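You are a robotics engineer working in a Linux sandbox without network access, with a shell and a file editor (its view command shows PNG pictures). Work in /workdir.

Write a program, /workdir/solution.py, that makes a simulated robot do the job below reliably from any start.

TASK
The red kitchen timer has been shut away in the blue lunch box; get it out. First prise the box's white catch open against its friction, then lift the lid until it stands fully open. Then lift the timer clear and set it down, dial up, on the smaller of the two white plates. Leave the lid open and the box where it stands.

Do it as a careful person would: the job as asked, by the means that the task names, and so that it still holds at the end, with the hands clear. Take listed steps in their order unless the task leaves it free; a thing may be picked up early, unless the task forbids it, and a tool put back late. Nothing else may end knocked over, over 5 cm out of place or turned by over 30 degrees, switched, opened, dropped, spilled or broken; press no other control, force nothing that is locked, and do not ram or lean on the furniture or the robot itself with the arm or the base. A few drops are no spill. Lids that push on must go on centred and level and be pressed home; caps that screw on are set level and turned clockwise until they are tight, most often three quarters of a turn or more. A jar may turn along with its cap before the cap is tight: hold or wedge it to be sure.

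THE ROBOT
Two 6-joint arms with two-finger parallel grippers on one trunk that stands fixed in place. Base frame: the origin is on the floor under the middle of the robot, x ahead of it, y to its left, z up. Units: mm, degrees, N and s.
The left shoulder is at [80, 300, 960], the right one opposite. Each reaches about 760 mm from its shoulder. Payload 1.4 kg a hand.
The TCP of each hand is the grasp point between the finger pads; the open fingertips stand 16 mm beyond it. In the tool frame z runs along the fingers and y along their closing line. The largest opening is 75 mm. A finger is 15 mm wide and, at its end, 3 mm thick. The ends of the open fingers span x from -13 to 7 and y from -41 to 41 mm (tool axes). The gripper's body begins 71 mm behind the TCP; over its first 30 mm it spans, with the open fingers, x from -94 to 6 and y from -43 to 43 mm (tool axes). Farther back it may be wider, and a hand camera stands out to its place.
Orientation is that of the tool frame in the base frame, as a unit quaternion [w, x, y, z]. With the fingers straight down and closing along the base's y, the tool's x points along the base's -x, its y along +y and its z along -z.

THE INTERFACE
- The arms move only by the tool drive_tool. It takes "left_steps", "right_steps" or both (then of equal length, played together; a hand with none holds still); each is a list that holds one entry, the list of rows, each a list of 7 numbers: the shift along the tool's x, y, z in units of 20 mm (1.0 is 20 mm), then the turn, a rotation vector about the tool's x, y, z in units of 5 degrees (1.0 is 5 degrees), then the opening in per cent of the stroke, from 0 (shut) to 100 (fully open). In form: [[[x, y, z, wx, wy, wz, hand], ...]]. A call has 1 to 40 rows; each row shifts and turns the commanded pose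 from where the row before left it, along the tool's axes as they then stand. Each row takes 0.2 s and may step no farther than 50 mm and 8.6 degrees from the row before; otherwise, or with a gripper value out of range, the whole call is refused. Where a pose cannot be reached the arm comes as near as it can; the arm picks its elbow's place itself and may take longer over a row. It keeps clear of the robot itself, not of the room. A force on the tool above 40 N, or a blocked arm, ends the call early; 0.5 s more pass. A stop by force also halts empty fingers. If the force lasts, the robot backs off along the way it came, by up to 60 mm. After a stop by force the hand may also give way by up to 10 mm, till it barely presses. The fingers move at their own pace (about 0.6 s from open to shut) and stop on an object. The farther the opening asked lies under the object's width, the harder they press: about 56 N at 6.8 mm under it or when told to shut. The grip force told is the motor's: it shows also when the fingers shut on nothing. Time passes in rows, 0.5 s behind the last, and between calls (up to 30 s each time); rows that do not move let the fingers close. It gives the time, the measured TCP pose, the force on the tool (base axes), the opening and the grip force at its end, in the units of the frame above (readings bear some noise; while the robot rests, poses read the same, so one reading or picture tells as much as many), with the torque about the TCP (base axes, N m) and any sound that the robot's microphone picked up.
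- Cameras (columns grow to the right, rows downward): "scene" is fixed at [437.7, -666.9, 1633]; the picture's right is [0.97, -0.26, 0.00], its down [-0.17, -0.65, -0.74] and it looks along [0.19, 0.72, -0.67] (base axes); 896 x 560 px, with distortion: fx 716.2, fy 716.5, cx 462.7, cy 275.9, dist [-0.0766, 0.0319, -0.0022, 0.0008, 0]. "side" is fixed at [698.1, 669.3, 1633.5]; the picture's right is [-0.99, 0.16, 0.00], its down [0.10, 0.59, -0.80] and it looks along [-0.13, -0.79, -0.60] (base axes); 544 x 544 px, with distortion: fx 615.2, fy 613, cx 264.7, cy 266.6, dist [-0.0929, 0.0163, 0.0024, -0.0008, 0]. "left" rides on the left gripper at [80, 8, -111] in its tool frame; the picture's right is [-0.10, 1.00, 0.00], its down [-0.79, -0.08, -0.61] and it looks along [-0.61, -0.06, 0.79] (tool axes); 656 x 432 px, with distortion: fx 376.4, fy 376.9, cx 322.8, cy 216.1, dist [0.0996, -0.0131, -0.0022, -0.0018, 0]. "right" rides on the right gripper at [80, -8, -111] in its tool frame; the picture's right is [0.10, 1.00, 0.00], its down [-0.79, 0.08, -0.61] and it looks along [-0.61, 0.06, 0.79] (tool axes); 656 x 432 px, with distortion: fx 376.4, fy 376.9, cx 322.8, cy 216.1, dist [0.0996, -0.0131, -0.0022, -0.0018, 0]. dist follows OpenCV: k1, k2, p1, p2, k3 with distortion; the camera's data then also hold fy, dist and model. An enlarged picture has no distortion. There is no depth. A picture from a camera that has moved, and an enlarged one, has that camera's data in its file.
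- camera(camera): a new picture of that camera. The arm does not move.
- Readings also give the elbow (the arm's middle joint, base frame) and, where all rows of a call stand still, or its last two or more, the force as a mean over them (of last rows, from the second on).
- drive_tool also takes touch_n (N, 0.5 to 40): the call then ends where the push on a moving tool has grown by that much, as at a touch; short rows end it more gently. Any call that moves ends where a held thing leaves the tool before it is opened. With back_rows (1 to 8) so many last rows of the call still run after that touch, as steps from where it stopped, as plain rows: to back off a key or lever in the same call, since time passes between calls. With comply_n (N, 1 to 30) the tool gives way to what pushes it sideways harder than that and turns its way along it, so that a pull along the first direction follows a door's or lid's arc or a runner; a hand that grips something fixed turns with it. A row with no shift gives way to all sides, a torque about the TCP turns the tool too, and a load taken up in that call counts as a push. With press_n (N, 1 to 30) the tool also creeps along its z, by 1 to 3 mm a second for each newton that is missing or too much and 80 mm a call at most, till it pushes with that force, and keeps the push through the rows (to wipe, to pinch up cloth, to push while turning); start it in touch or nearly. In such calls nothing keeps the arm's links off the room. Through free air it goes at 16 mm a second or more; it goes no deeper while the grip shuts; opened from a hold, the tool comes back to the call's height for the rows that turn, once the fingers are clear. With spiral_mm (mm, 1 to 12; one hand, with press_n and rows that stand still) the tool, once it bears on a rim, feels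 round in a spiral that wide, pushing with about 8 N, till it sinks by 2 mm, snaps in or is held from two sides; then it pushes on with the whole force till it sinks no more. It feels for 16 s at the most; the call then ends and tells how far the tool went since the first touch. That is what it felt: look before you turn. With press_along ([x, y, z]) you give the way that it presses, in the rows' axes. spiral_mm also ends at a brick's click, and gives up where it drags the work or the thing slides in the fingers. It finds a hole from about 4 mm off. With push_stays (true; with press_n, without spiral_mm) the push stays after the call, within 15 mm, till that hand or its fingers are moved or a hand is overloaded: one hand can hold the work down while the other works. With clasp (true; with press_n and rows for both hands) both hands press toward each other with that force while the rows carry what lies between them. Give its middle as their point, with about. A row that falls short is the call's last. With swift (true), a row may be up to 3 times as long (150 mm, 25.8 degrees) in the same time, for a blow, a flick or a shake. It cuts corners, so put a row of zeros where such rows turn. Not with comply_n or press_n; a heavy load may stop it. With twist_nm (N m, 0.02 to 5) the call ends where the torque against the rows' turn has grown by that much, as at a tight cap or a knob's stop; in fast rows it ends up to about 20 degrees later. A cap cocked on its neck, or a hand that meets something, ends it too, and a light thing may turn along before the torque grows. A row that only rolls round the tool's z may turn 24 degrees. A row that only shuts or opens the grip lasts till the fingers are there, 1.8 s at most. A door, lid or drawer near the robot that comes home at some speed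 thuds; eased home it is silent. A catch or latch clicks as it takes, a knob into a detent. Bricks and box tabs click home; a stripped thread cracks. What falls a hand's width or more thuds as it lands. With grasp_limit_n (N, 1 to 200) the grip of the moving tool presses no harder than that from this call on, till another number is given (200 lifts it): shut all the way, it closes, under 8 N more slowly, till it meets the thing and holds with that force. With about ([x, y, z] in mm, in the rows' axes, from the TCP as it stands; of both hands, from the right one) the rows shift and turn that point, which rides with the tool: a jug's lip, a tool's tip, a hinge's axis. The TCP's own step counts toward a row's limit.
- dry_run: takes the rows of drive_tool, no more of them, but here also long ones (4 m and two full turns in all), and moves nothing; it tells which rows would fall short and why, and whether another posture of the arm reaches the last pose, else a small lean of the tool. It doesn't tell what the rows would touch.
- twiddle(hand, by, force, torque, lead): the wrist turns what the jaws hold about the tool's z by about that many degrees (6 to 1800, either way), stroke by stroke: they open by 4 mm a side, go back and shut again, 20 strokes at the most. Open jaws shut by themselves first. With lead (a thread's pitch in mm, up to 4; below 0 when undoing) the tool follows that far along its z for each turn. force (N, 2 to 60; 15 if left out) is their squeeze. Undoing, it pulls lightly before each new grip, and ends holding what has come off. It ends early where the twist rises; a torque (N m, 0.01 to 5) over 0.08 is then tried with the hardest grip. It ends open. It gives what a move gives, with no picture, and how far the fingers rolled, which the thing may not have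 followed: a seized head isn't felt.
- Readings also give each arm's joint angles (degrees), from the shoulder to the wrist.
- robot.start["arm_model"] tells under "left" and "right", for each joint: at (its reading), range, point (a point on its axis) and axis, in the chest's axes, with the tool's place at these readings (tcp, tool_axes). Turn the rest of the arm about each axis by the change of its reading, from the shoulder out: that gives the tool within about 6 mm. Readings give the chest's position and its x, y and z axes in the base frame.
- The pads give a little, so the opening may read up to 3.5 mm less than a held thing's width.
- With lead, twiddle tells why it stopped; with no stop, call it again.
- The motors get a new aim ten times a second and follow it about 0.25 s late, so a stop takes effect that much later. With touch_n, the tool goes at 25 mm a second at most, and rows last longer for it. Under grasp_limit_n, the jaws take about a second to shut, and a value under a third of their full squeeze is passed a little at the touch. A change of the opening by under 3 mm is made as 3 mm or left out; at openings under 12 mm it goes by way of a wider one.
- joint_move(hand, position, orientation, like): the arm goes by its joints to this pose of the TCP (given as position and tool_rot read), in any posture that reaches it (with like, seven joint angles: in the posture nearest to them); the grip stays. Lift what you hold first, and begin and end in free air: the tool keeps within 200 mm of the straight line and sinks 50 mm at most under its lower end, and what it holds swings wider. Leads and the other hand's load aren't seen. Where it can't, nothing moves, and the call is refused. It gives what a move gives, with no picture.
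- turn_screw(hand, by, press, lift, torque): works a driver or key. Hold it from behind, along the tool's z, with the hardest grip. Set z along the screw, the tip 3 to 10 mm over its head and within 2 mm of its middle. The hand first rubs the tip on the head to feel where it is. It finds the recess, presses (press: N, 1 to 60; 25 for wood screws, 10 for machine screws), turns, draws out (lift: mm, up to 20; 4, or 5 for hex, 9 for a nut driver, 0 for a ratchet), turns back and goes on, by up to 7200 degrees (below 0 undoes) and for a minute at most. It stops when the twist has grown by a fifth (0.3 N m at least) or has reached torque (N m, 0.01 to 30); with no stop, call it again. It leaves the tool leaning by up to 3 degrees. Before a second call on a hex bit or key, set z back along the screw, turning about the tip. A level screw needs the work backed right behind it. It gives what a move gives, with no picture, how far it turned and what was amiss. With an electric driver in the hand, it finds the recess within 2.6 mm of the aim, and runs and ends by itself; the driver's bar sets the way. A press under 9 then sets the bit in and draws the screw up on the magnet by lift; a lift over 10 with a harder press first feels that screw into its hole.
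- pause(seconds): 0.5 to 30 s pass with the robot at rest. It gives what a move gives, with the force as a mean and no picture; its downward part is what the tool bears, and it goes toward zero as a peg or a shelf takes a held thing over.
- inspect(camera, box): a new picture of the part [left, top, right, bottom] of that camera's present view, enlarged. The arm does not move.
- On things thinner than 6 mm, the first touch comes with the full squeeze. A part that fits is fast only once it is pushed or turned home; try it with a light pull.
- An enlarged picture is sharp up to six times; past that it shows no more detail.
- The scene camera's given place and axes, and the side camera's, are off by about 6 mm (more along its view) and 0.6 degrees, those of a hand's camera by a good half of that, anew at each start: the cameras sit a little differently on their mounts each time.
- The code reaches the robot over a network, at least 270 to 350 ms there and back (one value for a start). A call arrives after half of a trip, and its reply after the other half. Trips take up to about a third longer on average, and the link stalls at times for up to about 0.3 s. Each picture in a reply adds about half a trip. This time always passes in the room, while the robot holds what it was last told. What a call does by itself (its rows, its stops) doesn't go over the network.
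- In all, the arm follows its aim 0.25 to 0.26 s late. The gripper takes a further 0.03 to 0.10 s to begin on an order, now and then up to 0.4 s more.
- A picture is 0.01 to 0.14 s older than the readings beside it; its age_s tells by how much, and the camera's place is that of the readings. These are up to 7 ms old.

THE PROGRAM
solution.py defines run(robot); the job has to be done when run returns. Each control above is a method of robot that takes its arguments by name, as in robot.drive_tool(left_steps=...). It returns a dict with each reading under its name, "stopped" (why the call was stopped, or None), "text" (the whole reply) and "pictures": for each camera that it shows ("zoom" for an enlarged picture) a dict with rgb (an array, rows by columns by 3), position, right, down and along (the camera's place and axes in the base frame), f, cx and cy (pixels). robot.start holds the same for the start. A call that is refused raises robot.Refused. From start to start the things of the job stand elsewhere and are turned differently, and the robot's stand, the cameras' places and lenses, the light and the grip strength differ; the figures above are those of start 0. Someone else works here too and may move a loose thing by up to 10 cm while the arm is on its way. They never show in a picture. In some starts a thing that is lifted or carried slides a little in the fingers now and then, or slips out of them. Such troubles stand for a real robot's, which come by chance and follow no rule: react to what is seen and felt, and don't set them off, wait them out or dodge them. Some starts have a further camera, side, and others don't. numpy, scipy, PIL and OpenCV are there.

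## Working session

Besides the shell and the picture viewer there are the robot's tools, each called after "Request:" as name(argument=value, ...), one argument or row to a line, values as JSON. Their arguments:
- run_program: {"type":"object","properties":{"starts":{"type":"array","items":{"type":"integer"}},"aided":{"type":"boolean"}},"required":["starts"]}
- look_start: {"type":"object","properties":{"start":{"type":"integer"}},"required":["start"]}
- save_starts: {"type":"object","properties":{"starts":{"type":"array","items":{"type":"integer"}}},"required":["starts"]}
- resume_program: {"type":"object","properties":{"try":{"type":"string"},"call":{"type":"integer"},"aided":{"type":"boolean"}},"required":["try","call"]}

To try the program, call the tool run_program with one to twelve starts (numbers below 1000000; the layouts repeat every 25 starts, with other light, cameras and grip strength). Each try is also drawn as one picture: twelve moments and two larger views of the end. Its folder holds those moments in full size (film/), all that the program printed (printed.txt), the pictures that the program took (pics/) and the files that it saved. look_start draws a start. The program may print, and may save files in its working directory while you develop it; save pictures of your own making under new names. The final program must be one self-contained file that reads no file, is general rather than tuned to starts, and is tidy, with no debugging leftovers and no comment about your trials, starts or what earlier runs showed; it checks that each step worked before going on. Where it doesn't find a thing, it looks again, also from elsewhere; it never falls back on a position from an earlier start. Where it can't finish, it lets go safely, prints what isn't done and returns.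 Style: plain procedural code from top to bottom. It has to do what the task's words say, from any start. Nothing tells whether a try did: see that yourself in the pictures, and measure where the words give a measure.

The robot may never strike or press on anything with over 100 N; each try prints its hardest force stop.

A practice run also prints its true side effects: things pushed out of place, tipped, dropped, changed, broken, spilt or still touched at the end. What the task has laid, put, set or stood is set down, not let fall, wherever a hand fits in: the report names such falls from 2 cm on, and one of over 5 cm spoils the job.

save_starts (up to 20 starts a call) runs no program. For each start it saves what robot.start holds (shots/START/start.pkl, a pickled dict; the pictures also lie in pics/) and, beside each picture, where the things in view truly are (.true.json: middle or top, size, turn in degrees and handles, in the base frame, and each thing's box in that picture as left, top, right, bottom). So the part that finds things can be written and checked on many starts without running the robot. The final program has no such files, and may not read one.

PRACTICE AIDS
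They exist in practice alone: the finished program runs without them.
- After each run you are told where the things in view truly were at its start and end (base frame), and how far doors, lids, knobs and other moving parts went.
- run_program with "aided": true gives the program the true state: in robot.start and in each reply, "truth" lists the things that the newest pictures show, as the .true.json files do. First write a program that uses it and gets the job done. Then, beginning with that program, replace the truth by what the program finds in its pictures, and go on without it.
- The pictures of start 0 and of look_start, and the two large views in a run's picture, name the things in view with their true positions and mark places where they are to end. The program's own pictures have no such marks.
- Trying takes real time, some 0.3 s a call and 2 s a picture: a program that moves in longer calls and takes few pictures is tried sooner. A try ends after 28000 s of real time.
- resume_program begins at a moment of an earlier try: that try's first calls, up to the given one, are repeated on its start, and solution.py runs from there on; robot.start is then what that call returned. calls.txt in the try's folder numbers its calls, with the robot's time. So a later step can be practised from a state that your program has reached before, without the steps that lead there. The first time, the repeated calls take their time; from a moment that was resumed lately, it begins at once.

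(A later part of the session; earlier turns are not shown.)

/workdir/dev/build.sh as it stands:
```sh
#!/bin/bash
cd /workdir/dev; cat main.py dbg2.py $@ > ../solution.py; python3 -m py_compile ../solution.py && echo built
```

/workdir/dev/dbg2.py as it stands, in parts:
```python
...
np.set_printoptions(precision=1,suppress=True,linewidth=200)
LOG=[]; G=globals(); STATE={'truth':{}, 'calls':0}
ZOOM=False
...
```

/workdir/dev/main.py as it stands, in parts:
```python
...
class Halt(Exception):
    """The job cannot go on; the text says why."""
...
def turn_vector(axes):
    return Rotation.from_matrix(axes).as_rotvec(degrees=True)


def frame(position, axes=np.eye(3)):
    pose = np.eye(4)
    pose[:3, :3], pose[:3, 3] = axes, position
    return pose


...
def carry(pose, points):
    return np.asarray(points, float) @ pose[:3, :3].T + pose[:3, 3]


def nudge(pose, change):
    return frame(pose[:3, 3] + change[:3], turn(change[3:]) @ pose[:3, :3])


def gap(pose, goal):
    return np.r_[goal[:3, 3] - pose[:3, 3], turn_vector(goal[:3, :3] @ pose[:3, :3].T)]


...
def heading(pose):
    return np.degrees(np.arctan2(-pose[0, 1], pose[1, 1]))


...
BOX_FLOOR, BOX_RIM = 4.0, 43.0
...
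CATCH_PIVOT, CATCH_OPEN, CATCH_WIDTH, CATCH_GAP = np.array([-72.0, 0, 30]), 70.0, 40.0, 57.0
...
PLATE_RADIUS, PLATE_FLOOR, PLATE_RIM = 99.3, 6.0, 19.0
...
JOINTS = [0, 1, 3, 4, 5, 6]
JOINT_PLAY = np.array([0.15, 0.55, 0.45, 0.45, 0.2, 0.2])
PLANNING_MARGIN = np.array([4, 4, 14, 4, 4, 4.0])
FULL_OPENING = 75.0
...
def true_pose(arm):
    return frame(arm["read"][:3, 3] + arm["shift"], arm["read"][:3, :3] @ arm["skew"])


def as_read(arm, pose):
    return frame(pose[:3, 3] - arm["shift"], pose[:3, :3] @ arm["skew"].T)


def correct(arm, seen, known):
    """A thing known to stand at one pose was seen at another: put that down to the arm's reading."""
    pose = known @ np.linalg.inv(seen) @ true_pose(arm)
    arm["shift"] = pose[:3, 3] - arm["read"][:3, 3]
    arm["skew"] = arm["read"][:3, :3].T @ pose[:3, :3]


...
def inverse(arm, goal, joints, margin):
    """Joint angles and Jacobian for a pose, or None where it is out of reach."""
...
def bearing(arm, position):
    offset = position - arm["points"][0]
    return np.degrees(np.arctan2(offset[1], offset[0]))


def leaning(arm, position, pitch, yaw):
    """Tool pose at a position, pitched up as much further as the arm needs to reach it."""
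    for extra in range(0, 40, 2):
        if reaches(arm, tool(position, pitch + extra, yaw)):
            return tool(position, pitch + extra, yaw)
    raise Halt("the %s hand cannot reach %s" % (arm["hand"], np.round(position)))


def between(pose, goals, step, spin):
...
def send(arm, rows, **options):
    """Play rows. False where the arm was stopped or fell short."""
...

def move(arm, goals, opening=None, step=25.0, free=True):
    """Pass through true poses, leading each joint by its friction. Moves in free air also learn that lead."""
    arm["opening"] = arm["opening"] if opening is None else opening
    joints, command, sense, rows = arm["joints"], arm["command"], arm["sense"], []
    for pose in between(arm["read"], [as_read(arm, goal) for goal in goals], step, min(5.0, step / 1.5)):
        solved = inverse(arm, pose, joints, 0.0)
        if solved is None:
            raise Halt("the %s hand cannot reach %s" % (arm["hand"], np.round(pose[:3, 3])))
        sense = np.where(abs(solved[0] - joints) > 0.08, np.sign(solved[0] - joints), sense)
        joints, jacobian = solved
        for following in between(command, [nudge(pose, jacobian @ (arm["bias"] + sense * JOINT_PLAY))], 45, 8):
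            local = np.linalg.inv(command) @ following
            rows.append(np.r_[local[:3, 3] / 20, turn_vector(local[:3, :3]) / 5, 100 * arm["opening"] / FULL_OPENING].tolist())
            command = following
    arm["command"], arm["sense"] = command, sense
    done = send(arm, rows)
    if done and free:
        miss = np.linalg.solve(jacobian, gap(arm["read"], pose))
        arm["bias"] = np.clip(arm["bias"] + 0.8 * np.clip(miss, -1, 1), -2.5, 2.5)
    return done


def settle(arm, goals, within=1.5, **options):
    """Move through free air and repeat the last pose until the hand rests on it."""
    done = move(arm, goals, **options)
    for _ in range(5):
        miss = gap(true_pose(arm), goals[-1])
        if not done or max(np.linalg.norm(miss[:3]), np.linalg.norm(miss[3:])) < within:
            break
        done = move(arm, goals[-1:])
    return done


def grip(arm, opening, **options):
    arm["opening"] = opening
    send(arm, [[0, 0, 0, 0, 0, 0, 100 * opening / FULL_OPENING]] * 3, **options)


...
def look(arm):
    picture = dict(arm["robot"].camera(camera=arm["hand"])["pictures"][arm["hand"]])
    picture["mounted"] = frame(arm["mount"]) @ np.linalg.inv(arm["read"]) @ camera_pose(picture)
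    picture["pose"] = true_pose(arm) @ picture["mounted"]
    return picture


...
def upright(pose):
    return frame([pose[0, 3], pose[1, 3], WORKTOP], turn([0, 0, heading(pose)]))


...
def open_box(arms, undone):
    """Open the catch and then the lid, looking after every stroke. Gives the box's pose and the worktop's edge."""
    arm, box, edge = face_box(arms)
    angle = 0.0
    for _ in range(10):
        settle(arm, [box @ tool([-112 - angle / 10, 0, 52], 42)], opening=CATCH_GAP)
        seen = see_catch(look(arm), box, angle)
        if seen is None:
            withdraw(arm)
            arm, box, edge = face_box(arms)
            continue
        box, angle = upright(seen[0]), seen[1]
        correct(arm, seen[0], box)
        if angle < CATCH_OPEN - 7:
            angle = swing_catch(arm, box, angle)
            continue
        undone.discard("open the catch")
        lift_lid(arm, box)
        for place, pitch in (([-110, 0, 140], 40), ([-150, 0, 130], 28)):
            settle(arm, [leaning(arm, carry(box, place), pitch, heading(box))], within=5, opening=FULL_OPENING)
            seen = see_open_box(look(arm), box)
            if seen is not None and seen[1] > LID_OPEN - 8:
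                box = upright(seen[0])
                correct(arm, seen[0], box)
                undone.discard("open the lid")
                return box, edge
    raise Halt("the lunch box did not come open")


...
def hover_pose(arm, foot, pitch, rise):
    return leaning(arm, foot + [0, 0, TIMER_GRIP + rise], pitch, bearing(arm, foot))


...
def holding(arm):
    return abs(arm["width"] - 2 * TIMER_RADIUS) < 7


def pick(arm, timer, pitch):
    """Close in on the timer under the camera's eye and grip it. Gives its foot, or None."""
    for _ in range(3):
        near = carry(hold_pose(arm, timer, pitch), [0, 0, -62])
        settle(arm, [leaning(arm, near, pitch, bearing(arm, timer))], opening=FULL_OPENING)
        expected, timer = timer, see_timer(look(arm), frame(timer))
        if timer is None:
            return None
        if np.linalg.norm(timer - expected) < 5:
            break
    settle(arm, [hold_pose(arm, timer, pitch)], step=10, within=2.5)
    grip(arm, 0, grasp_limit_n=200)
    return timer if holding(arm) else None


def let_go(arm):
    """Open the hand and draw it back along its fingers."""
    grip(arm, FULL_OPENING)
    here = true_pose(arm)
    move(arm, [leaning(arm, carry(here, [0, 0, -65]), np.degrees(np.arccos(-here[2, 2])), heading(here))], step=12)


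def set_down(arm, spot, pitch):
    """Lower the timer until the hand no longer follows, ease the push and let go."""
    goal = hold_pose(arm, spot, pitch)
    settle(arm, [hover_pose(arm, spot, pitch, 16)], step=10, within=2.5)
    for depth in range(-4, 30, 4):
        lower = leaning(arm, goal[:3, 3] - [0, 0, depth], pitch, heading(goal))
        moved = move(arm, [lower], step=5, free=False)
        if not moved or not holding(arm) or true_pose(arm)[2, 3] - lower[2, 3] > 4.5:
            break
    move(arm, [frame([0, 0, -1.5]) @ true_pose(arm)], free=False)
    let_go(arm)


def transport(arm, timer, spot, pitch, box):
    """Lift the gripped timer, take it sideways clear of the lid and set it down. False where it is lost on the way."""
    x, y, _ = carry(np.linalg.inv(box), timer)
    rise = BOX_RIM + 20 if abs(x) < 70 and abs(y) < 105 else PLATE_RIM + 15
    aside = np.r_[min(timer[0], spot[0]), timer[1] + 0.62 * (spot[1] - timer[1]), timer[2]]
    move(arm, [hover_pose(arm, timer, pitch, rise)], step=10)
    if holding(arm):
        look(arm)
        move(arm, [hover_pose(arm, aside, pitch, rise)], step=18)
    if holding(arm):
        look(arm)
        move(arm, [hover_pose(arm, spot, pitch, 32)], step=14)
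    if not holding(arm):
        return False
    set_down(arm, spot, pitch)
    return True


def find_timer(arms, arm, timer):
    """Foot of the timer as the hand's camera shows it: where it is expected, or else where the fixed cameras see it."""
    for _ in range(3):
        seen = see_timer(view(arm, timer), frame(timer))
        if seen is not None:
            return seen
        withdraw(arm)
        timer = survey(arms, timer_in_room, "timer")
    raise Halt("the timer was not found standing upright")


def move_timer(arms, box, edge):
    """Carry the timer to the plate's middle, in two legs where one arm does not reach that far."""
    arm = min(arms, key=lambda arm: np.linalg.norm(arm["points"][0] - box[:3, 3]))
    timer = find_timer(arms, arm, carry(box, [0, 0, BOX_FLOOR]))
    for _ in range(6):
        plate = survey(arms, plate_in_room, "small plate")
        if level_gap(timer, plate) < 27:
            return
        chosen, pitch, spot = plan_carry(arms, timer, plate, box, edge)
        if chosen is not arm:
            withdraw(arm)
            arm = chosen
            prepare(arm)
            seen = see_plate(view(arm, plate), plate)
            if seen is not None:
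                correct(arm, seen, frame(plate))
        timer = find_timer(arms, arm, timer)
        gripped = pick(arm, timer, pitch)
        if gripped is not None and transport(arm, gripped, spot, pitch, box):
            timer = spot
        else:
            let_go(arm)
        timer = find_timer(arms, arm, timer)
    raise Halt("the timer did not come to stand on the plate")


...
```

Request:
run_program(
  starts=[2],
  aided=true,
)

```text
start 2: the program ran to its end; ended at 112 s after 76 calls; force stops 0; side effects: none; picture: runs/009_start2/film.png
truly, at the start (base frame, mm): lunch box catch middle [594.0, -220.0, 944.0], turned to 0.0 degrees (shut 0.0, open 70.0); lunch box lid middle [667.0, -220.0, 967.0], turned to -0.0 degrees (shut 0.0, open 105.0); crumby side plate middle [639.0, 60.0, 910.0], turned -150.0 degrees; lunch box middle [670.0, -220.0, 921.0], turned -90.0 degrees; cutlery unit drawer middle [798.0, -180.0, 777.0], slid to 0.0 (shut 0.0, open 565.0)
truly, at the end (base frame, mm): lunch box catch middle [583.0, -225.0, 931.0], turned to 70.0 degrees (shut 0.0, open 70.0); lunch box lid middle [780.0, -221.0, 1010.0], turned to 105.0 degrees (shut 0.0, open 105.0); kitchen timer middle [637.0, 68.0, 923.0], turned -63.0 degrees; crumby side plate middle [639.0, 60.0, 910.0], turned -150.0 degrees; lunch box middle [668.0, -223.0, 921.0], turned -89.0 degrees; dial middle [637.0, 68.0, 954.0], turned to -0.0 degrees (shut 0.0, open 355.0)
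truly, parts that move: lunch box catch turns from 0 (shut) to 70 (open) degrees: 0 at the start, 0 to 70 on the way, 70 at the end; lunch box lid turns from 0 (shut) to 105 (open) degrees: -0 at the start, -0 to 105 on the way, 105 at the end; cutlery unit drawer slides from 0 (shut) to 565 (open) mm: 0 at the start, 0 to 0 on the way, 0 at the end; dial turns from 0 (shut) to 355 (open) degrees: 0 at the start, 0 to 0 on the way, -0 at the end
  1 survey lunch box (array([ 652.2, -218.1,  900. ]), np.float64(0.8))
calibrate right True [-2.3  0.6  5.5] [63 61]
  5 see_shut_box ok [14.   1.  -3.9  1.8  2.3 -1.1  0.1] [83 67] 0 c=0 l=-0 box=[670, -220, 921, -90] pl=[639, 60, 910, -150]
    shift [-17.6   0.    0.1] skew [ 1.1 -2.3 -1.9]
edge 508.1597037295659
 12 see_shut_box ok [ 0.3 -2.8 -2.1 -0.  -1.6 -0.3  1.4] [74 70] 1 c=0 l=-0 box=[670, -220, 921, -90] pl=[639, 60, 910, -150]
    shift [-16.    0.    3.3] skew [ 1.1 -0.7 -1.8]
 20 grip 0 -> 39.7 [ 566.1 -223.3  951.1] p41 y1 F [0.1, 1.0, 1.3]
 22 grip 57.0 -> 56.7 [ 554.8 -223.9  933.5] p80 y1 F [1.0, 0.4, 1.3]
 26 see_shut_box ok [-4.2 -3.3 -1.2 -0.  -0.1  0.6 -3.3] [ 70 100] 37 c=38 l=-0 box=[665, -222, 921, -89] pl=[639, 60, 910, -150]
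    shift [-16.   -0.    4.6] skew [ 1.1 -0.7 -1.8]
 29 grip 0 -> 39.4 [ 559.8 -225.7  946.3] p41 y1 F [-4.5, -0.5, 0.7]
 31 grip 57.0 -> 57.4 [ 552.3 -225.7  932.3] p75 y2 F [-0.3, -1.0, 2.9]
 35 see_shut_box ok [-6.4 -2.3  0.1  0.1  0.3  0.9 -1.7] [72 99] 68 c=70 l=-0 box=[659, -223, 921, -88] tim=[657, -223, 921, -89] pl=[639, 60, 910, -150]
    shift [-16.2   0.    4.3] skew [ 1.2 -0.9 -1.8]
 42 see_open_box ok [ 9.   2.7 -1.  -0.4 -1.3 -0.9  5.5] [56 54  2] 111 c=70 l=105 box=[668, -223, 921, -89] tim=[667, -223, 921, -89] pl=[639, 60, 910, -150]
    shift [-13.   -0.9   7.9] skew [ 0.9  0.3 -1.5]
 44 see_timer ok [-2.5 -3.6  3.3] [98] [ 650.  -226.1  907.3] 
 45 survey small plate [618.7  59.3 900. ]
plan right 55 [618.7  59.3 906. ] off 0
 47 see_timer ok [-0.8 -0.1  0.7] [99] [ 649.2 -226.2  908. ] 
 51 see_timer ok [ 1.9 -1.5 -1.2] [99] [ 651.1 -227.7  906.8] 
 57 grip 0 -> 61.1 [ 650.8 -227.8  945.6] p55 y7 F [1.6, 0.9, -0.3]
 69 grip 75.0 -> 75.0 [622.2  62.8 953. ] p57 y33 F [3.4, 1.7, -1.9]
 73 see_timer ok [3.8 5.6 2.8] [93] [622.5  64.9 908.8] 
 74 survey small plate [619.   58.5 900. ]
Done: the lunch box stands open and the timer is on the small plate.
calls 76 time 111.9
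```

```bash
cd /workdir; cat runs/009*/moves.txt | tr -s ' ' | cut -c1-200
```

```text
 3 r goal [ 397. -300.8 994.8] p15 y-0 miss [-0.8 -0.5 -0.1 0.2 -0.1 0. ] bias [ 0.2 0.2 -0.2 0.1 0.2 0.1] q [-0.3 9.7 90. 65.2 89.8 -0.3] F [-3.6, -0.2, -4.2] w 75.0
 4 r goal [ 502.2 -220.1 1015. ] p28 y1 miss [ 1.3 2.4 0.8 -0.1 -0.2 0. ] bias [-0.1 -0. 0.1 0.1 0. -0. ] q [11.5 24.6 68. 59.6 95.1 9.4] F [-9.6, -2.3, -4.9] w 75.0
 6 r goal [ 540.2 -219.6 952. ] p42 y1 miss [-0.5 -1.6 1.3 -0.2 0. -0. ] bias [-0. 0.1 0.2 -0.2 -0. 0.1] q [ 9.8 25.6 85.4 29.6 94.7 8.7] F [2.1, 1.5, 2.1] w 57.0
 7 r goal [ 540.2 -219.6 952. ] p42 y1 miss [-0.5 0.5 -2.2 0. -0.1 0.2] bias [-0. 0.2 -0.4 0.4 0.1 0.2] q [10. 25.7 86.1 28.7 94.7 8.8] F [2.3, 0.9, 2.1] w 57.0
 8 r goal [ 540.2 -219.6 952. ] p42 y1 miss [-2. 0.4 -1.9 -0.2 0.6 0.1] bias [-0.1 0.1 -0.3 -0. -0. 0.2] q [10. 25.9 85.4 29.9 94.7 8.8] F [-4.8, -1.2, -1.2] w 57.0
 9 r goal [ 540.2 -219.6 952. ] p42 y1 miss [ 2.2 1.3 2.7 0.4 -0.6 -0.2] bias [-0.2 0.1 -0.1 0.2 0.1 -0.1] q [10. 25.8 85.1 29. 94.5 9.2] F [4.1, 0.9, -0.5] w 57.0
 10 r goal [ 540.2 -219.6 952. ] p42 y1 miss [-2.8 -0.9 -2.9 -0.3 0.6 0.3] bias [-0.1 0.2 -0.5 -0. 0.1 0.2] q [ 9.9 25.8 85.8 29.7 94.7 8.6] F [-1.8, -1.0, -1.5] w 57.0
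 11 r goal [ 540.2 -219.6 952. ] p42 y1 miss [ 1.4 0.4 2.2 0.1 -0.4 -0.1] bias [-0.1 0.2 -0.3 0. 0.1 0.1] q [ 9.9 25.8 85.1 29.3 94.8 9. ] F [-6.9, -1.5, -2.7] w 57.0
 13 r goal [ 558.1 -222.1 949.8] p41 y1 miss [ 1.8 -1.1 1.6 0.2 -0.6 -0.4] bias [-0. 0.4 -0.4 0.5 0.1 -0.1] q [ 9.2 28.9 82.2 28.2 94.7 8.8] F [-9.2, -0.7, -1.6] w 57.0
 14 r goal [ 558.1 -222.1 949.8] p41 y1 miss [-1.2 -0.6 -2.6 -0.3 0.8 0. ] bias [-0. 0. 0. -0.2 0. 0. ] q [ 9.3 29.5 81.6 29.6 94.6 8.4] F [-5.7, -0.6, -1.3] w 57.0
 15 r goal [ 558.1 -222.1 949.8] p41 y1 miss [ 1.3 0.5 -2.1 0. -0.1 0.1] bias [-0. -0.2 -0.1 0.2 0.1 0.1] q [ 9.4 29.4 82.2 28.3 94.5 8.5] F [5.7, 0.8, 0.7] w 57.0
 16 r goal [ 558.1 -222.1 949.8] p41 y1 miss [-1.1 -0.2 -1.9 -0.1 0.4 0.1] bias [-0. -0.3 -0.2 0.1 0.2 0.2] q [ 9.4 29.2 82.2 29. 94.5 8.4] F [-0.1, 0.9, -2.0] w 57.0
 17 r goal [ 558.1 -222.1 949.8] p41 y1 miss [ 1.5 1.5 2.2 0.2 -0.3 -0. ] bias [-0.1 -0.3 0.1 0.1 0.2 0. ] q [ 9.5 29.1 81.7 28.7 94.6 8.8] F [-4.8, -1.3, -3.0] w 57.0
 18 r goal [ 558.1 -222.1 949.8] p41 y1 miss [-0.3 -1.5 1. -0.1 0.1 -0.3] bias [-0. -0.3 0.3 -0.3 0.1 -0. ] q [ 9.2 29. 81.8 29.2 94.6 8.5] F [8.4, 2.1, 0.8] w 57.0
 19 r goal [ 566.1 -222. 949.8] p41 y1 miss [-0.6 -0.4 1. 0. -0.2 -0.2] bias [-0. -0.3 0.3 -0.3 0.1 -0. ] q [ 9.2 30.6 79.6 29.6 94.6 8.5] F [-10.0, -0.9, -2.4] w 57.0
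 21 r goal [ 556.2 -223.4 936.9] p80 y1 miss [-1.3 -0.4 -3.4 -0.7 0.3 0.6] bias [-0. -0.3 0.3 -0.3 0.1 -0. ] q [ 11.1 22. 128.9 -49.6 98.8 2.8] F [1.2, -0.2, 2.2] w 39.7
 23 r goal [ 542.8 -224. 933.5] p80 y1 miss [-1. -2.6 -3.4 -0.1 0.5 -0.4] bias [ 0.2 -0.4 0.1 -0.3 -0.1 -0.1] q [ 11.3 20.3 132.2 -50.7 99.6 2.8] F [4.2, 0.3, -1.3] w 56.7
 24 r goal [ 537.2 -222.3 952. ] p42 y1 miss [-0.4 0. 3.9 -0.3 -0.8 0.4] bias [ 0.1 0.3 -0.4 0.2 -0.2 0.3] q [ 9.9 22.9 90.6 24.8 95.2 8.4] F [-6.0, -0.5, -1.7] w 56.7
 25 r goal [ 537.2 -222.3 952. ] p42 y1 miss [ 0.2 0.6 -0.3 0.3 0.3 -0.1] bias [ 0.1 0. -0.1 -0.2 -0.1 0.1] q [ 9.9 23.9 89.6 25.7 94.9 9.1] F [-4.7, -0.3, -1.9] w 56.7
 27 r goal [ 551.1 -225.7 945.2] p41 y1 miss [ 0.3 -0.8 0.3 -0.1 -0.1 -0. ] bias [ 0.1 0.1 -0.1 -0.1 -0.2 0.2] q [ 8.8 27.5 85.8 26.4 93.9 7.5] F [-7.3, 0.0, -1.0] w 56.7
 28 r goal [ 559.1 -225.6 945.2] p41 y1 miss [ 0. -0. 0. 0. -0.3 0. ] bias [ 0.1 0.1 -0.1 -0.1 -0.2 0.2] q [ 8.8 29.1 83.6 26.9 93.8 7.6] F [-5.4, -0.4, -1.5] w 56.7
 30 r goal [ 553.6 -225.8 933.5] p76 y1 miss [-2. 0.1 -2.4 -0.5 1. 0.8] bias [ 0.1 0.1 -0.1 -0.1 -0.2 0.2] q [ 10.2 20.3 127. -41.5 96.9 3.7] F [0.4, -1.2, 3.0] w 39.4
 32 r goal [ 540.3 -225.9 932.3] p75 y2 miss [-0.2 -0.9 -1.7 -0. 0.2 0. ] bias [ 0.2 -0.1 -0.1 -0. -0. 0.2] q [ 10.4 18.4 130.2 -43.1 97.1 3.7] F [6.1, 1.4, -1.5] w 57.4
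 33 r goal [ 530.1 -226.2 952. ] p42 y1 miss [ 0.4 2. 2.4 -0. -0. 0.4] bias [ 0.1 -0.1 0.3 -0.5 0. 0.3] q [ 9.6 22. 92.2 24.7 94.4 7.9] F [-6.2, -0.3, -1.8] w 57.4
 34 r goal [ 530.1 -226.2 952. ] p42 y1 miss [ 0.8 -0.4 -0.9 0. -0.3 -0. ] bias [ 0.1 -0.1 0.1 0. 0. 0.3] q [ 9.4 21.9 93.2 23.5 94.4 8. ] F [3.6, 2.0, 1.1] w 57.4
 36 r goal [ 547.9 -228.4 933.7] p55 y2 miss [-0.3 1.2 -1.6 0.3 0.2 0.1] bias [ 0.1 -0.3 0.1 0. 0.2 0.1] q [ 9.1 20.1 107.8 -1.6 94.2 6.2] F [5.9, 2.3, -0.7] w 57.4
 37 r goal [ 547.9 -228.4 933.7] p55 y2 miss [ 0.4 -0. 0.3 0.1 -0.1 -0. ] bias [ 0.1 -0.2 0.1 0.1 0.2 0.1] q [ 9. 20. 107.7 -1.8 94.6 6. ] F [0.2, 0.5, -2.6] w 57.4
 38 r goal [ 557.9 -228. 933.7] p55 y2 miss [-2.6 -0.6 -0.2 -0.1 0. -0.1] bias [ 0.1 -0.2 0.1 0.1 0.2 0.1] q [ 8.9 21.4 105.7 -1.1 94.5 5.8] F [-4.7, -1.0, 0.2] w 57.4
 39 r goal [ 700.5 -222.9 1065.2] p80 y2 miss [-2. 0.8 2.3 -0.1 -0.1 -0.1] bias [ 0.1 -0.2 0.1 0.1 0.2 0.1] q [ 7.7 37.3 70.6 -7.1 94.6 2.8] F [-11.3, -0.2, -3.0] w 57.4
 40 r goal [ 622.6 -225.7 1070. ] p70 y2 miss [ 0.1 -0.1 -1. -0.2 -0. 0.2] bias [ 0.1 -0.3 -0.1 0.3 0.4 0.3] q [ 8.3 23. 83.3 4.7 94.7 3.8] F [5.2, 0.0, 2.4] w 57.4
 41 r goal [ 532.6 -228.9 1040. ] p40 y2 miss [-1.5 -2.5 1.6 -0.2 -0. -0.2] bias [ 0.3 0. -0.3 0.2 0.3 0.4] q [ 8.5 24.1 68.1 48.8 93.2 6.9] F [-1.1, -0.7, -0.7] w 75.0
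 43 r goal [ 543.4 -236.8 1039. ] p38 y7 miss [-0. 0.8 1.3 -0. -0.1 -0.1] bias [ 0.2 0.1 -0.1 0.1 0.1 0.2] q [ 7. 26.8 64.9 49.8 89. 1.3] F [-5.3, -0.7, -3.6] w 75.0
 46 r goal [ 540.9 -239.8 1042.3] p38 y7 miss [ 0.4 -0.7 -3.1 -0. 0.5 0.1] bias [ 0.2 -0.3 0. -0.1 0.2 0.3] q [ 6.4 26.7 65.1 50.4 88.7 0.9] F [10.9, 1.3, 3.8] w 75.0
 48 r goal [ 598.8 -232.6 980.5] p55 y7 miss [ 0. -0.1 5.6 0.3 -0.6 0. ] bias [ 0.3 0.2 0. -0.1 0.4 0.3] q [ 6.5 25.6 89.4 9. 88.5 1.3] F [-0.3, 0.6, 2.1] w 75.0
 49 r goal [ 598.8 -232.6 980.5] p55 y7 miss [-1.5 0.1 -3.5 -0.1 0.6 -0.4] bias [ 0.2 0. -0.1 -0.3 0.1 0. ] q [ 6.7 26.3 89.6 9.3 89. 1.5] F [-1.9, -1.4, 0.9] w 75.0
 50 r goal [ 598.8 -232.6 980.5] p55 y7 miss [ 0.4 -0.9 -0.8 -0. -0.1 -0.1] bias [ 0.3 -0. -0.2 -0.1 0. 0.1] q [ 6.5 26.2 89.5 8.8 88.6 1.1] F [-5.5, -0.2, -4.0] w 75.0
 52 r goal [ 651.1 -227.7 943.8] p55 y7 miss [ 0.4 0.8 2.8 0.1 -0.2 0.1] bias [ 0.3 0.1 0.1 -0.3 0.1 0.1] q [ 6.5 39.8 75.8 8.9 88.7 1.3] F [-7.7, -0.4, -0.2] w 75.0
 53 r goal [ 651.1 -227.7 943.8] p55 y7 miss [ 1.6 0.8 1.9 0.1 -0.6 0. ] bias [ 0.2 0.1 0.1 0.2 0.1 -0. ] q [ 6.5 40. 76. 8.2 88.7 1.3] F [0.6, 0.7, 2.5] w 75.0
 54 r goal [ 651.1 -227.7 943.8] p55 y7 miss [-1.4 0.3 -2.6 -0.2 0.3 0. ] bias [ 0.1 0.1 -0.2 0.2 0. 0. ] q [ 6.6 40.1 76.2 8.8 89. 1.2] F [3.5, 0.7, 1.7] w 75.0
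 55 r goal [ 651.1 -227.7 943.8] p55 y7 miss [-0.4 0.3 -2.8 0. 0.1 -0. ] bias [ 0.1 0. -0.5 0.5 -0. -0. ] q [ 6.5 40. 76.6 8.2 88.7 1.3] F [1.9, 0.0, -1.0] w 75.0
 56 r goal [ 651.1 -227.7 943.8] p55 y7 miss [ 0.2 0. 0.8 0. 0.1 -0. ] bias [ 0.1 -0. -0.2 0.2 -0.1 -0.1] q [ 6.5 40. 75.7 9.1 88.7 1.3] F [-5.1, -0.1, -3.2] w 75.0
 58 r goal [ 651.1 -227.7 1006.8] p55 y7 miss [ -5.6 -1.4 -18.5 -0.2 3.3 0.1] bias [ 0.2 -0.8 -0.3 -0.6 0.2 -0. ] q [ 6.4 39.6 64.3 24.1 88.6 1.3] F [0.5, 1.0, -3.5] w 61.1
 60 r goal [ 618.7 -49.8 1006.8] p55 y24 miss [-5. -1.8 -4.1 -0.7 1.2 0.4] bias [ 0.2 -0.6 -0.8 -1.4 0.4 0.2] q [23.2 42.9 56.7 26.5 88.3 0.7] F [-7.9, -3.3, -3.1] w 61.1
 62 r goal [618.7 59.3 975. ] p55 y33 miss [-0.7 -1.7 -0.9 -0. 0.4 -0.3] bias [ 0.3 0.1 -1.6 -1.1 0.4 0. ] q [31.6 66.6 19.7 38.8 88.3 1.3] F [-7.6, -4.2, -2.3] w 61.1
 63 r goal [618.7 59.3 959. ] p55 y33 miss [-0.2 0.4 -7.3 -0.4 0.7 0. ] bias [ 0.3 -0.7 -0.9 -1.6 0.4 -0. ] q [31.8 64. 29.8 31.6 88.4 1. ] F [13.0, 8.3, -0.7] w 61.1
 64 r goal [618.7 59.3 959. ] p55 y33 miss [-0.5 0.1 -7. -0.6 0.4 0.1] bias [ 0.2 -1.3 -0.7 -1.7 0.3 0.2] q [31.8 63.5 30.9 31. 88.4 0.7] F [12.2, 7.4, -0.9] w 61.1
 65 r goal [618.7 59.3 959. ] p55 y33 miss [ 0.1 1.1 0.2 0.1 -0.1 -0. ] bias [ 0.2 -1.4 -0.6 -1.6 0.2 0.1] q [31.8 63. 30.7 30.8 88.4 1.1] F [13.5, 8.6, -0.6] w 61.1
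 66 r goal [618.7 59.3 947. ] p55 y33 miss [ 1. 1.9 3.9 0.5 -0.6 0.1] bias [ 0.2 -1.4 -0.6 -1.6 0.2 0.1] q [31.8 61.7 35.6 26.7 88.3 1.1] F [11.5, 6.7, 0.4] w 61.1
 67 r goal [618.7 59.3 943. ] p55 y33 miss [ 1.9 2.2 7.7 0.7 -1.1 0.3] bias [ 0.2 -1.4 -0.6 -1.6 0.2 0.1] q [31.8 61.1 37.1 25.2 88.2 0.9] F [8.9, 6.2, -0.4] w 61.1
 68 r goal [620.7 61.5 949.2] p56 y33 miss [ 0. 0.5 1.9 0.1 -0.3 -0. ] bias [ 0.2 -1.4 -0.6 -1.6 0.2 0.1] q [31.8 60.8 37.8 24.5 88.2 0.8] F [9.6, 4.7, -1.1] w 61.1
 70 r goal [576.4 33.1 988.3] p57 y33 miss [ 5.4 4.8 19.4 1.5 -2.5 0. ] bias [ 0.1 -1. 0.2 -0.9 0.2 0.1] q [31.8 41.2 63. 15.5 88.1 0.8] F [7.2, 4.6, 1.8] w 75.0
 71 r goal [ 526.2 -0.2 1041. ] p40 y33 miss [ 1.5 0.3 10.1 0.8 -1.5 -0.1] bias [ 0.1 -0.2 -0.3 -0.1 0.1 0.1] q [31.6 46.7 31.2 60.1 88.5 0.6] F [5.7, 3.8, 2.5] w 75.0
 72 r goal [ 526.2 -0.2 1041. ] p40 y33 miss [-0.5 0.3 0.2 -0. 0.1 0.2] bias [ 0. -0.4 0.2 -0.5 0.2 0.1] q [31.6 47.9 30.5 61.3 88.4 0.7] F [7.7, 4.1, 2.7] w 75.0
 75 r goal [ 397. -300.8 994.8] p15 y-0 miss [ 0.4 0. -0.6 -0.2 0.2 0.3] bias [-0. -0.6 0.3 -0.6 0.1 0.3] q [-0.5 12.6 88.4 63.7 89.1 0.8] F [-1.0, 0.3, 0.4] w 75.0
 76 l goal [397. 300.3 995.5] p15 y-0 miss [-2. 0.4 0. 0.1 -0.1 -0.2] bias [-0. 0.4 -0.5 0.1 -0.1 0.2] q [ 0. 9.6 89.9 65.6 90.1 -0.3] F [-4.4, -1.4, -4.2] w 75.0
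```

```bash
cd /workdir/dev; python3 - <<'E'
s=open('main.py').read()
old=s[s.index("def move(arm, goals"):s.index("def settle(")]
new='''def move(arm, goals, opening=None, step=25.0, free=True, bias=None):
    """Pass through true poses, leading each joint by its friction and its sag, which moves in free air learn.

    A new bias is faded in along the way.
    """
    arm["opening"] = arm["opening"] if opening is None else opening
    poses = list(between(arm["read"], [as_read(arm, goal) for goal in goals], step, min(5.0, step / 1.5)))
    biases = np.linspace(arm["bias"], arm["bias"] if bias is None else bias, len(poses) + 1)[1:]
    joints, command, sense, rows = arm["joints"], arm["command"], arm["sense"], []
    for pose, lead in zip(poses, biases):
        solved = inverse(arm, pose, joints, 0.0)
        if solved is None:
            raise Halt("the %s hand cannot reach %s" % (arm["hand"], np.round(pose[:3, 3])))
        sense = np.where(abs(solved[0] - joints) > 0.08, np.sign(solved[0] - joints), sense)
        joints, jacobian = solved
        for following in between(command, [nudge(pose, jacobian @ (lead + sense * JOINT_PLAY))], 45, 8):
            local = np.linalg.inv(command) @ following
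            rows.append(np.r_[local[:3, 3] / 20, turn_vector(local[:3, :3]) / 5, 100 * arm["opening"] / FULL_OPENING].tolist())
            command = following
    arm["command"], arm["sense"], arm["bias"] = command, sense, biases[-1]
    done = send(arm, rows)
    if done and free:
        miss = np.linalg.solve(jacobian, gap(arm["read"], poses[-1]))
        size = abs(miss).max()
        arm["bias"] = np.clip(arm["bias"] + miss * np.interp(size, [0.5, 1.2], [0.55, 0.9]) / max(1, size / 2.5), -3.5, 3.5)
    return done


'''
s=s.replace(old,new)
s=s.replace("def settle(arm, goals, within=1.5, **options):","def settle(arm, goals, within=2.0, **options):")
s=s.replace("JOINT_PLAY = np.array([0.15, 0.55, 0.45, 0.45, 0.2, 0.2])","JOINT_PLAY = np.array([0.14, 0.5, 0.4, 0.4, 0.18, 0.18])")
s=s.replace("42)], opening=CATCH_GAP)\n        seen","42)], within=3, opening=CATCH_GAP)\n        seen")
s=s.replace('''                box = upright(seen[0])
                correct(arm, seen[0], box)
                undone.discard("open the lid")
                return box, edge''','''                undone.discard("open the lid")
                return upright(seen[0]), edge''')
old=s[s.index("def let_go(arm"):s.index("def find_timer(")]
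new='''def let_go(arm):
    """Open the hand and draw it back along its fingers."""
    grip(arm, FULL_OPENING)
    here = true_pose(arm)
    move(arm, [leaning(arm, carry(here, [0, 0, -65]), np.degrees(np.arccos(-here[2, 2])), heading(here))], step=12)


def set_down(arm, spot, pitch, unloaded):
    """Lower the timer and hand its weight over until the hand no longer follows; then ease the push."""
    for depth in range(3, 40, 7):
        before = true_pose(arm)[2, 3]
        moved = move(arm, [hover_pose(arm, spot, pitch, -depth)], step=3, free=False, bias=unloaded)
        if not moved or not holding(arm) or before - true_pose(arm)[2, 3] < 3:
            break
    move(arm, [frame([0, 0, -2]) @ true_pose(arm)], free=False)


def transport(arm, timer, spot, pitch, box):
    """Lift the gripped timer, take it sideways clear of the lid and set it down. False where it is lost on the way."""
    x, y, _ = carry(np.linalg.inv(box), timer)
    rise = BOX_RIM + 20 if abs(x) < 70 and abs(y) < 105 else PLATE_RIM + 18
    aside = np.r_[min(timer[0], spot[0]), timer[1] + 0.62 * (spot[1] - timer[1]), timer[2]]
    unloaded = arm["bias"]
    settle(arm, [hover_pose(arm, timer, pitch, rise)], within=6, step=10)
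    if holding(arm):
        look(arm)
        move(arm, [hover_pose(arm, aside, pitch, rise)], step=18)
    if holding(arm):
        look(arm)
        move(arm, [hover_pose(arm, spot, pitch, 34)], step=14)
    if not holding(arm):
        arm["bias"] = unloaded
        return False
    set_down(arm, spot, pitch, unloaded)
    return True


'''
s=s.replace(old,new)
s=s.replace('''            timer = spot
        else:
            let_go(arm)
''','''            timer = spot
        let_go(arm)
''')
s=s.replace('''        timer = find_timer(arms, arm, timer)
        gripped = pick''','''            timer = find_timer(arms, arm, timer)
        gripped = pick''')
s=s.replace("near, pitch, bearing(arm, timer))], opening=FULL_OPENING)","near, pitch, bearing(arm, timer))], within=3, opening=FULL_OPENING)")
s=s.replace("step=10, within=2.5)\n    grip(arm, 0, grasp_limit_n=200)","step=10, within=3)\n    grip(arm, 0, grasp_limit_n=200)")
open('main.py','w').write(s)
s=open('dbg2.py').read()
s=s.replace("LOG=[]; G=globals()","import builtins\n_DBG=open('dbg.txt','w')\ndef _p(*a,**k):\n    k.setdefault('file',_DBG); k['flush']=True; builtins.print(*a,**k)\nLOG=[]; G=globals()")
import re
head,tail=s.split("LOG=[]; G=globals()")
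tail=re.sub(r"(?<![\w.])print\(","_p(",tail)
s=head+"LOG=[]; G=globals()"+tail
open('dbg2.py','w').write(s)
E
./build.sh
```

```text
built
```

Request:
run_program(
  starts=[0,1,3,4,5,7],
  aided=true,
)

```text
start 0: the program ran to its end; ended at 103 s after 68 calls; force stops 0; side effects: none; picture: runs/010_start0/film.png
truly, at the start (base frame, mm): lunch box catch middle [594.0, -220.0, 944.0], turned to 0.0 degrees (shut 0.0, open 70.0); lunch box lid middle [667.0, -220.0, 967.0], turned to -0.0 degrees (shut 0.0, open 105.0); crumby side plate middle [671.0, 63.0, 910.0], turned 171.0 degrees; lunch box middle [670.0, -220.0, 921.0], turned -90.0 degrees; cutlery unit drawer middle [798.0, -180.0, 777.0], slid to 0.0 (shut 0.0, open 565.0)
truly, at the end (base frame, mm): lunch box catch middle [598.0, -221.0, 931.0], turned to 70.0 degrees (shut 0.0, open 70.0); lunch box lid middle [795.0, -218.0, 1010.0], turned to 105.0 degrees (shut 0.0, open 105.0); kitchen timer middle [674.0, 58.0, 923.0], turned -68.0 degrees; crumby side plate middle [671.0, 63.0, 910.0], turned 171.0 degrees; lunch box middle [683.0, -220.0, 921.0], turned -89.0 degrees; dial middle [674.0, 58.0, 954.0], turned to 0.1 degrees (shut 0.0, open 355.0)
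truly, parts that move: lunch box catch turns from 0 (shut) to 70 (open) degrees: 0 at the start, 0 to 70 on the way, 70 at the end; lunch box lid turns from 0 (shut) to 105 (open) degrees: -0 at the start, -0 to 105 on the way, 105 at the end; cutlery unit drawer slides from 0 (shut) to 565 (open) mm: 0 at the start, 0 to 0 on the way, 0 at the end; dial turns from 0 (shut) to 355 (open) degrees: 0 at the start, 0 to 0.1 on the way, 0.1 at the end
Done: the lunch box stands open and the timer is on the small plate.

start 1: the program ran to its end; ended at 148 s after 93 calls; force stops 0; side effects: none; picture: runs/010_start1/film.png
truly, at the start (base frame, mm): lunch box catch middle [544.0, -170.0, 944.0], turned to 0.0 degrees (shut 0.0, open 70.0); lunch box lid middle [617.0, -170.0, 967.0], turned to -0.0 degrees (shut 0.0, open 105.0); crumby side plate middle [680.0, 106.0, 910.0], turned 90.0 degrees; lunch box middle [620.0, -170.0, 921.0], turned -90.0 degrees; cutlery unit drawer middle [748.0, -130.0, 777.0], slid to 0.0 (shut 0.0, open 565.0); used mug middle [785.0, -425.0, 947.0], turned 110.0 degrees
truly, at the end (base frame, mm): lunch box lid middle [734.0, -171.0, 1010.0], turned to 105.0 degrees (shut 0.0, open 105.0); kitchen timer middle [675.0, 109.0, 923.0], turned -65.0 degrees; crumby side plate middle [678.0, 105.0, 910.0], turned 90.0 degrees; lunch box middle [622.0, -173.0, 921.0], turned -89.0 degrees; dial middle [675.0, 109.0, 954.0], turned to 0.2 degrees (shut 0.0, open 355.0); used mug middle [785.0, -425.0, 947.0], turned 110.0 degrees; cutlery unit drawer middle [748.0, -130.0, 777.0], slid to 0.0 (shut 0.0, open 565.0)
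truly, parts that move: lunch box catch turns from 0 (shut) to 70 (open) degrees: 0 at the start, 0 to 70 on the way, 70 at the end; lunch box lid turns from 0 (shut) to 105 (open) degrees: -0 at the start, -0 to 105 on the way, 105 at the end; cutlery unit drawer slides from 0 (shut) to 565 (open) mm: 0 at the start, 0 to 0 on the way, 0 at the end; dial turns from 0 (shut) to 355 (open) degrees: 0 at the start, 0 to 0.2 on the way, 0.2 at the end; clip jaw turns from -20 (shut) to 24 (open) degrees: -0 at the start, -0 to -0 on the way, -0 at the end
Done: the lunch box stands open and the timer is on the small plate.

start 3: the program ran to its end; ended at 128 s after 85 calls; force stops 0; side effects: none; picture: runs/010_start3/film.png
truly, at the start (base frame, mm): lunch box catch middle [594.0, -170.0, 944.0], turned to 0.0 degrees (shut 0.0, open 70.0); lunch box lid middle [667.0, -170.0, 967.0], turned to -0.0 degrees (shut 0.0, open 105.0); crumby side plate middle [665.0, 80.0, 910.0], turned -90.0 degrees; lunch box middle [670.0, -170.0, 921.0], turned -90.0 degrees; cutlery unit drawer middle [798.0, -130.0, 777.0], slid to 0.0 (shut 0.0, open 565.0)
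truly, at the end (base frame, mm): lunch box catch middle [620.0, -171.0, 931.0], turned to 70.0 degrees (shut 0.0, open 70.0); lunch box lid middle [818.0, -164.0, 1010.0], turned to 105.0 degrees (shut 0.0, open 105.0); kitchen timer middle [680.0, 81.0, 923.0], turned -65.0 degrees; crumby side plate middle [665.0, 80.0, 910.0], turned -90.0 degrees; lunch box middle [706.0, -168.0, 921.0], turned -88.0 degrees; dial middle [680.0, 81.0, 954.0], turned to 0.6 degrees (shut 0.0, open 355.0)
truly, parts that move: lunch box catch turns from 0 (shut) to 70 (open) degrees: 0 at the start, 0 to 70 on the way, 70 at the end; lunch box lid turns from 0 (shut) to 105 (open) degrees: -0 at the start, -0 to 105 on the way, 105 at the end; cutlery unit drawer slides from 0 (shut) to 565 (open) mm: 0 at the start, 0 to 0 on the way, 0 at the end; dial turns from 0 (shut) to 355 (open) degrees: 0 at the start, 0 to 1.5 on the way, 0.6 at the end
Done: the lunch box stands open and the timer is on the small plate.

start 4: the program ran to its end; ended at 97 s after 59 calls; force stops 0; side effects: none; picture: runs/010_start4/film.png
truly, at the start (base frame, mm): lunch box catch middle [544.0, -170.0, 944.0], turned to 0.0 degrees (shut 0.0, open 70.0); lunch box lid middle [617.0, -170.0, 967.0], turned to -0.0 degrees (shut 0.0, open 105.0); crumby side plate middle [593.0, 115.0, 910.0], turned -102.0 degrees; lunch box middle [620.0, -170.0, 921.0], turned -90.0 degrees; cutlery unit drawer middle [748.0, -130.0, 777.0], slid to 0.0 (shut 0.0, open 565.0); used mug middle [785.0, -425.0, 947.0], turned 110.0 degrees
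truly, at the end (base frame, mm): lunch box catch middle [534.0, -174.0, 931.0], turned to 70.0 degrees (shut 0.0, open 70.0); lunch box lid middle [732.0, -173.0, 1010.0], turned to 105.0 degrees (shut 0.0, open 105.0); kitchen timer middle [602.0, 128.0, 923.0], turned -65.0 degrees; crumby side plate middle [593.0, 115.0, 910.0], turned -102.0 degrees; dial middle [602.0, 128.0, 954.0], turned to 0.2 degrees (shut 0.0, open 355.0); lunch box middle [620.0, -173.0, 921.0], turned -90.0 degrees; used mug middle [785.0, -425.0, 947.0], turned 110.0 degrees
truly, parts that move: lunch box catch turns from 0 (shut) to 70 (open) degrees: 0 at the start, 0 to 70 on the way, 70 at the end; lunch box lid turns from 0 (shut) to 105 (open) degrees: -0 at the start, -0 to 105 on the way, 105 at the end; cutlery unit drawer slides from 0 (shut) to 565 (open) mm: 0 at the start, 0 to 0 on the way, 0 at the end; dial turns from 0 (shut) to 355 (open) degrees: 0 at the start, 0 to 0.2 on the way, 0.2 at the end
Done: the lunch box stands open and the timer is on the small plate.

start 5: the program ran to its end; ended at 107 s after 64 calls; force stops 0; side effects: none; picture: runs/010_start5/film.png
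truly, at the start (base frame, mm): lunch box catch middle [594.0, -120.0, 944.0], turned to 0.0 degrees (shut 0.0, open 70.0); lunch box lid middle [667.0, -120.0, 967.0], turned to -0.0 degrees (shut 0.0, open 105.0); crumby side plate middle [616.0, 143.0, 910.0], turned -109.0 degrees; lunch box middle [670.0, -120.0, 921.0], turned -90.0 degrees
truly, at the end (base frame, mm): lunch box catch middle [600.0, -121.0, 931.0], turned to 70.0 degrees (shut 0.0, open 70.0); lunch box lid middle [797.0, -116.0, 1010.0], turned to 105.0 degrees (shut 0.0, open 105.0); kitchen timer middle [615.0, 145.0, 923.0], turned -61.0 degrees; crumby side plate middle [616.0, 143.0, 910.0], turned -109.0 degrees; dial middle [615.0, 145.0, 954.0], turned to 0.3 degrees (shut 0.0, open 355.0); lunch box middle [686.0, -119.0, 921.0], turned -88.0 degrees
truly, parts that move: lunch box catch turns from 0 (shut) to 70 (open) degrees: 0 at the start, 0 to 70 on the way, 70 at the end; lunch box lid turns from 0 (shut) to 105 (open) degrees: -0 at the start, -0 to 105 on the way, 105 at the end; cutlery unit drawer slides from 0 (shut) to 565 (open) mm: 0 at the start, 0 to 0 on the way, 0 at the end; dial turns from 0 (shut) to 355 (open) degrees: 0 at the start, 0 to 0.3 on the way, 0.3 at the end
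Done: the lunch box stands open and the timer is on the small plate.

start 7: the program ran to its end; ended at 202 s after 153 calls; force stops 0; side effects: none; picture: runs/010_start7/film.png
truly, at the start (base frame, mm): lunch box catch middle [594.0, -120.0, 944.0], turned to 0.0 degrees (shut 0.0, open 70.0); lunch box lid middle [667.0, -120.0, 967.0], turned to -0.0 degrees (shut 0.0, open 105.0); crumby side plate middle [701.0, 172.0, 910.0], turned 88.0 degrees; lunch box middle [670.0, -120.0, 921.0], turned -90.0 degrees
truly, at the end (base frame, mm): lunch box catch middle [595.0, -124.0, 931.0], turned to 70.0 degrees (shut 0.0, open 70.0); lunch box lid middle [793.0, -116.0, 1010.0], turned to 105.0 degrees (shut 0.0, open 105.0); kitchen timer middle [667.0, 45.0, 917.0], turned -73.0 degrees; crumby side plate middle [700.0, 174.0, 910.0], turned 83.0 degrees; lunch box middle [681.0, -120.0, 921.0], turned -88.0 degrees; dial middle [667.0, 45.0, 948.0], turned to -0.0 degrees (shut 0.0, open 355.0)
truly, parts that move: lunch box catch turns from 0 (shut) to 70 (open) degrees: 0 at the start, 0 to 70 on the way, 70 at the end; lunch box lid turns from 0 (shut) to 105 (open) degrees: -0 at the start, -0 to 105 on the way, 105 at the end; cutlery unit drawer slides from 0 (shut) to 565 (open) mm: 0 at the start, 0 to 0 on the way, 0 at the end; dial turns from 0 (shut) to 355 (open) degrees: 0 at the start, 0 to 0 on the way, -0 at the end
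Stopped, as the timer did not come to stand on the plate. Not done: stand the timer on the small plate.
```

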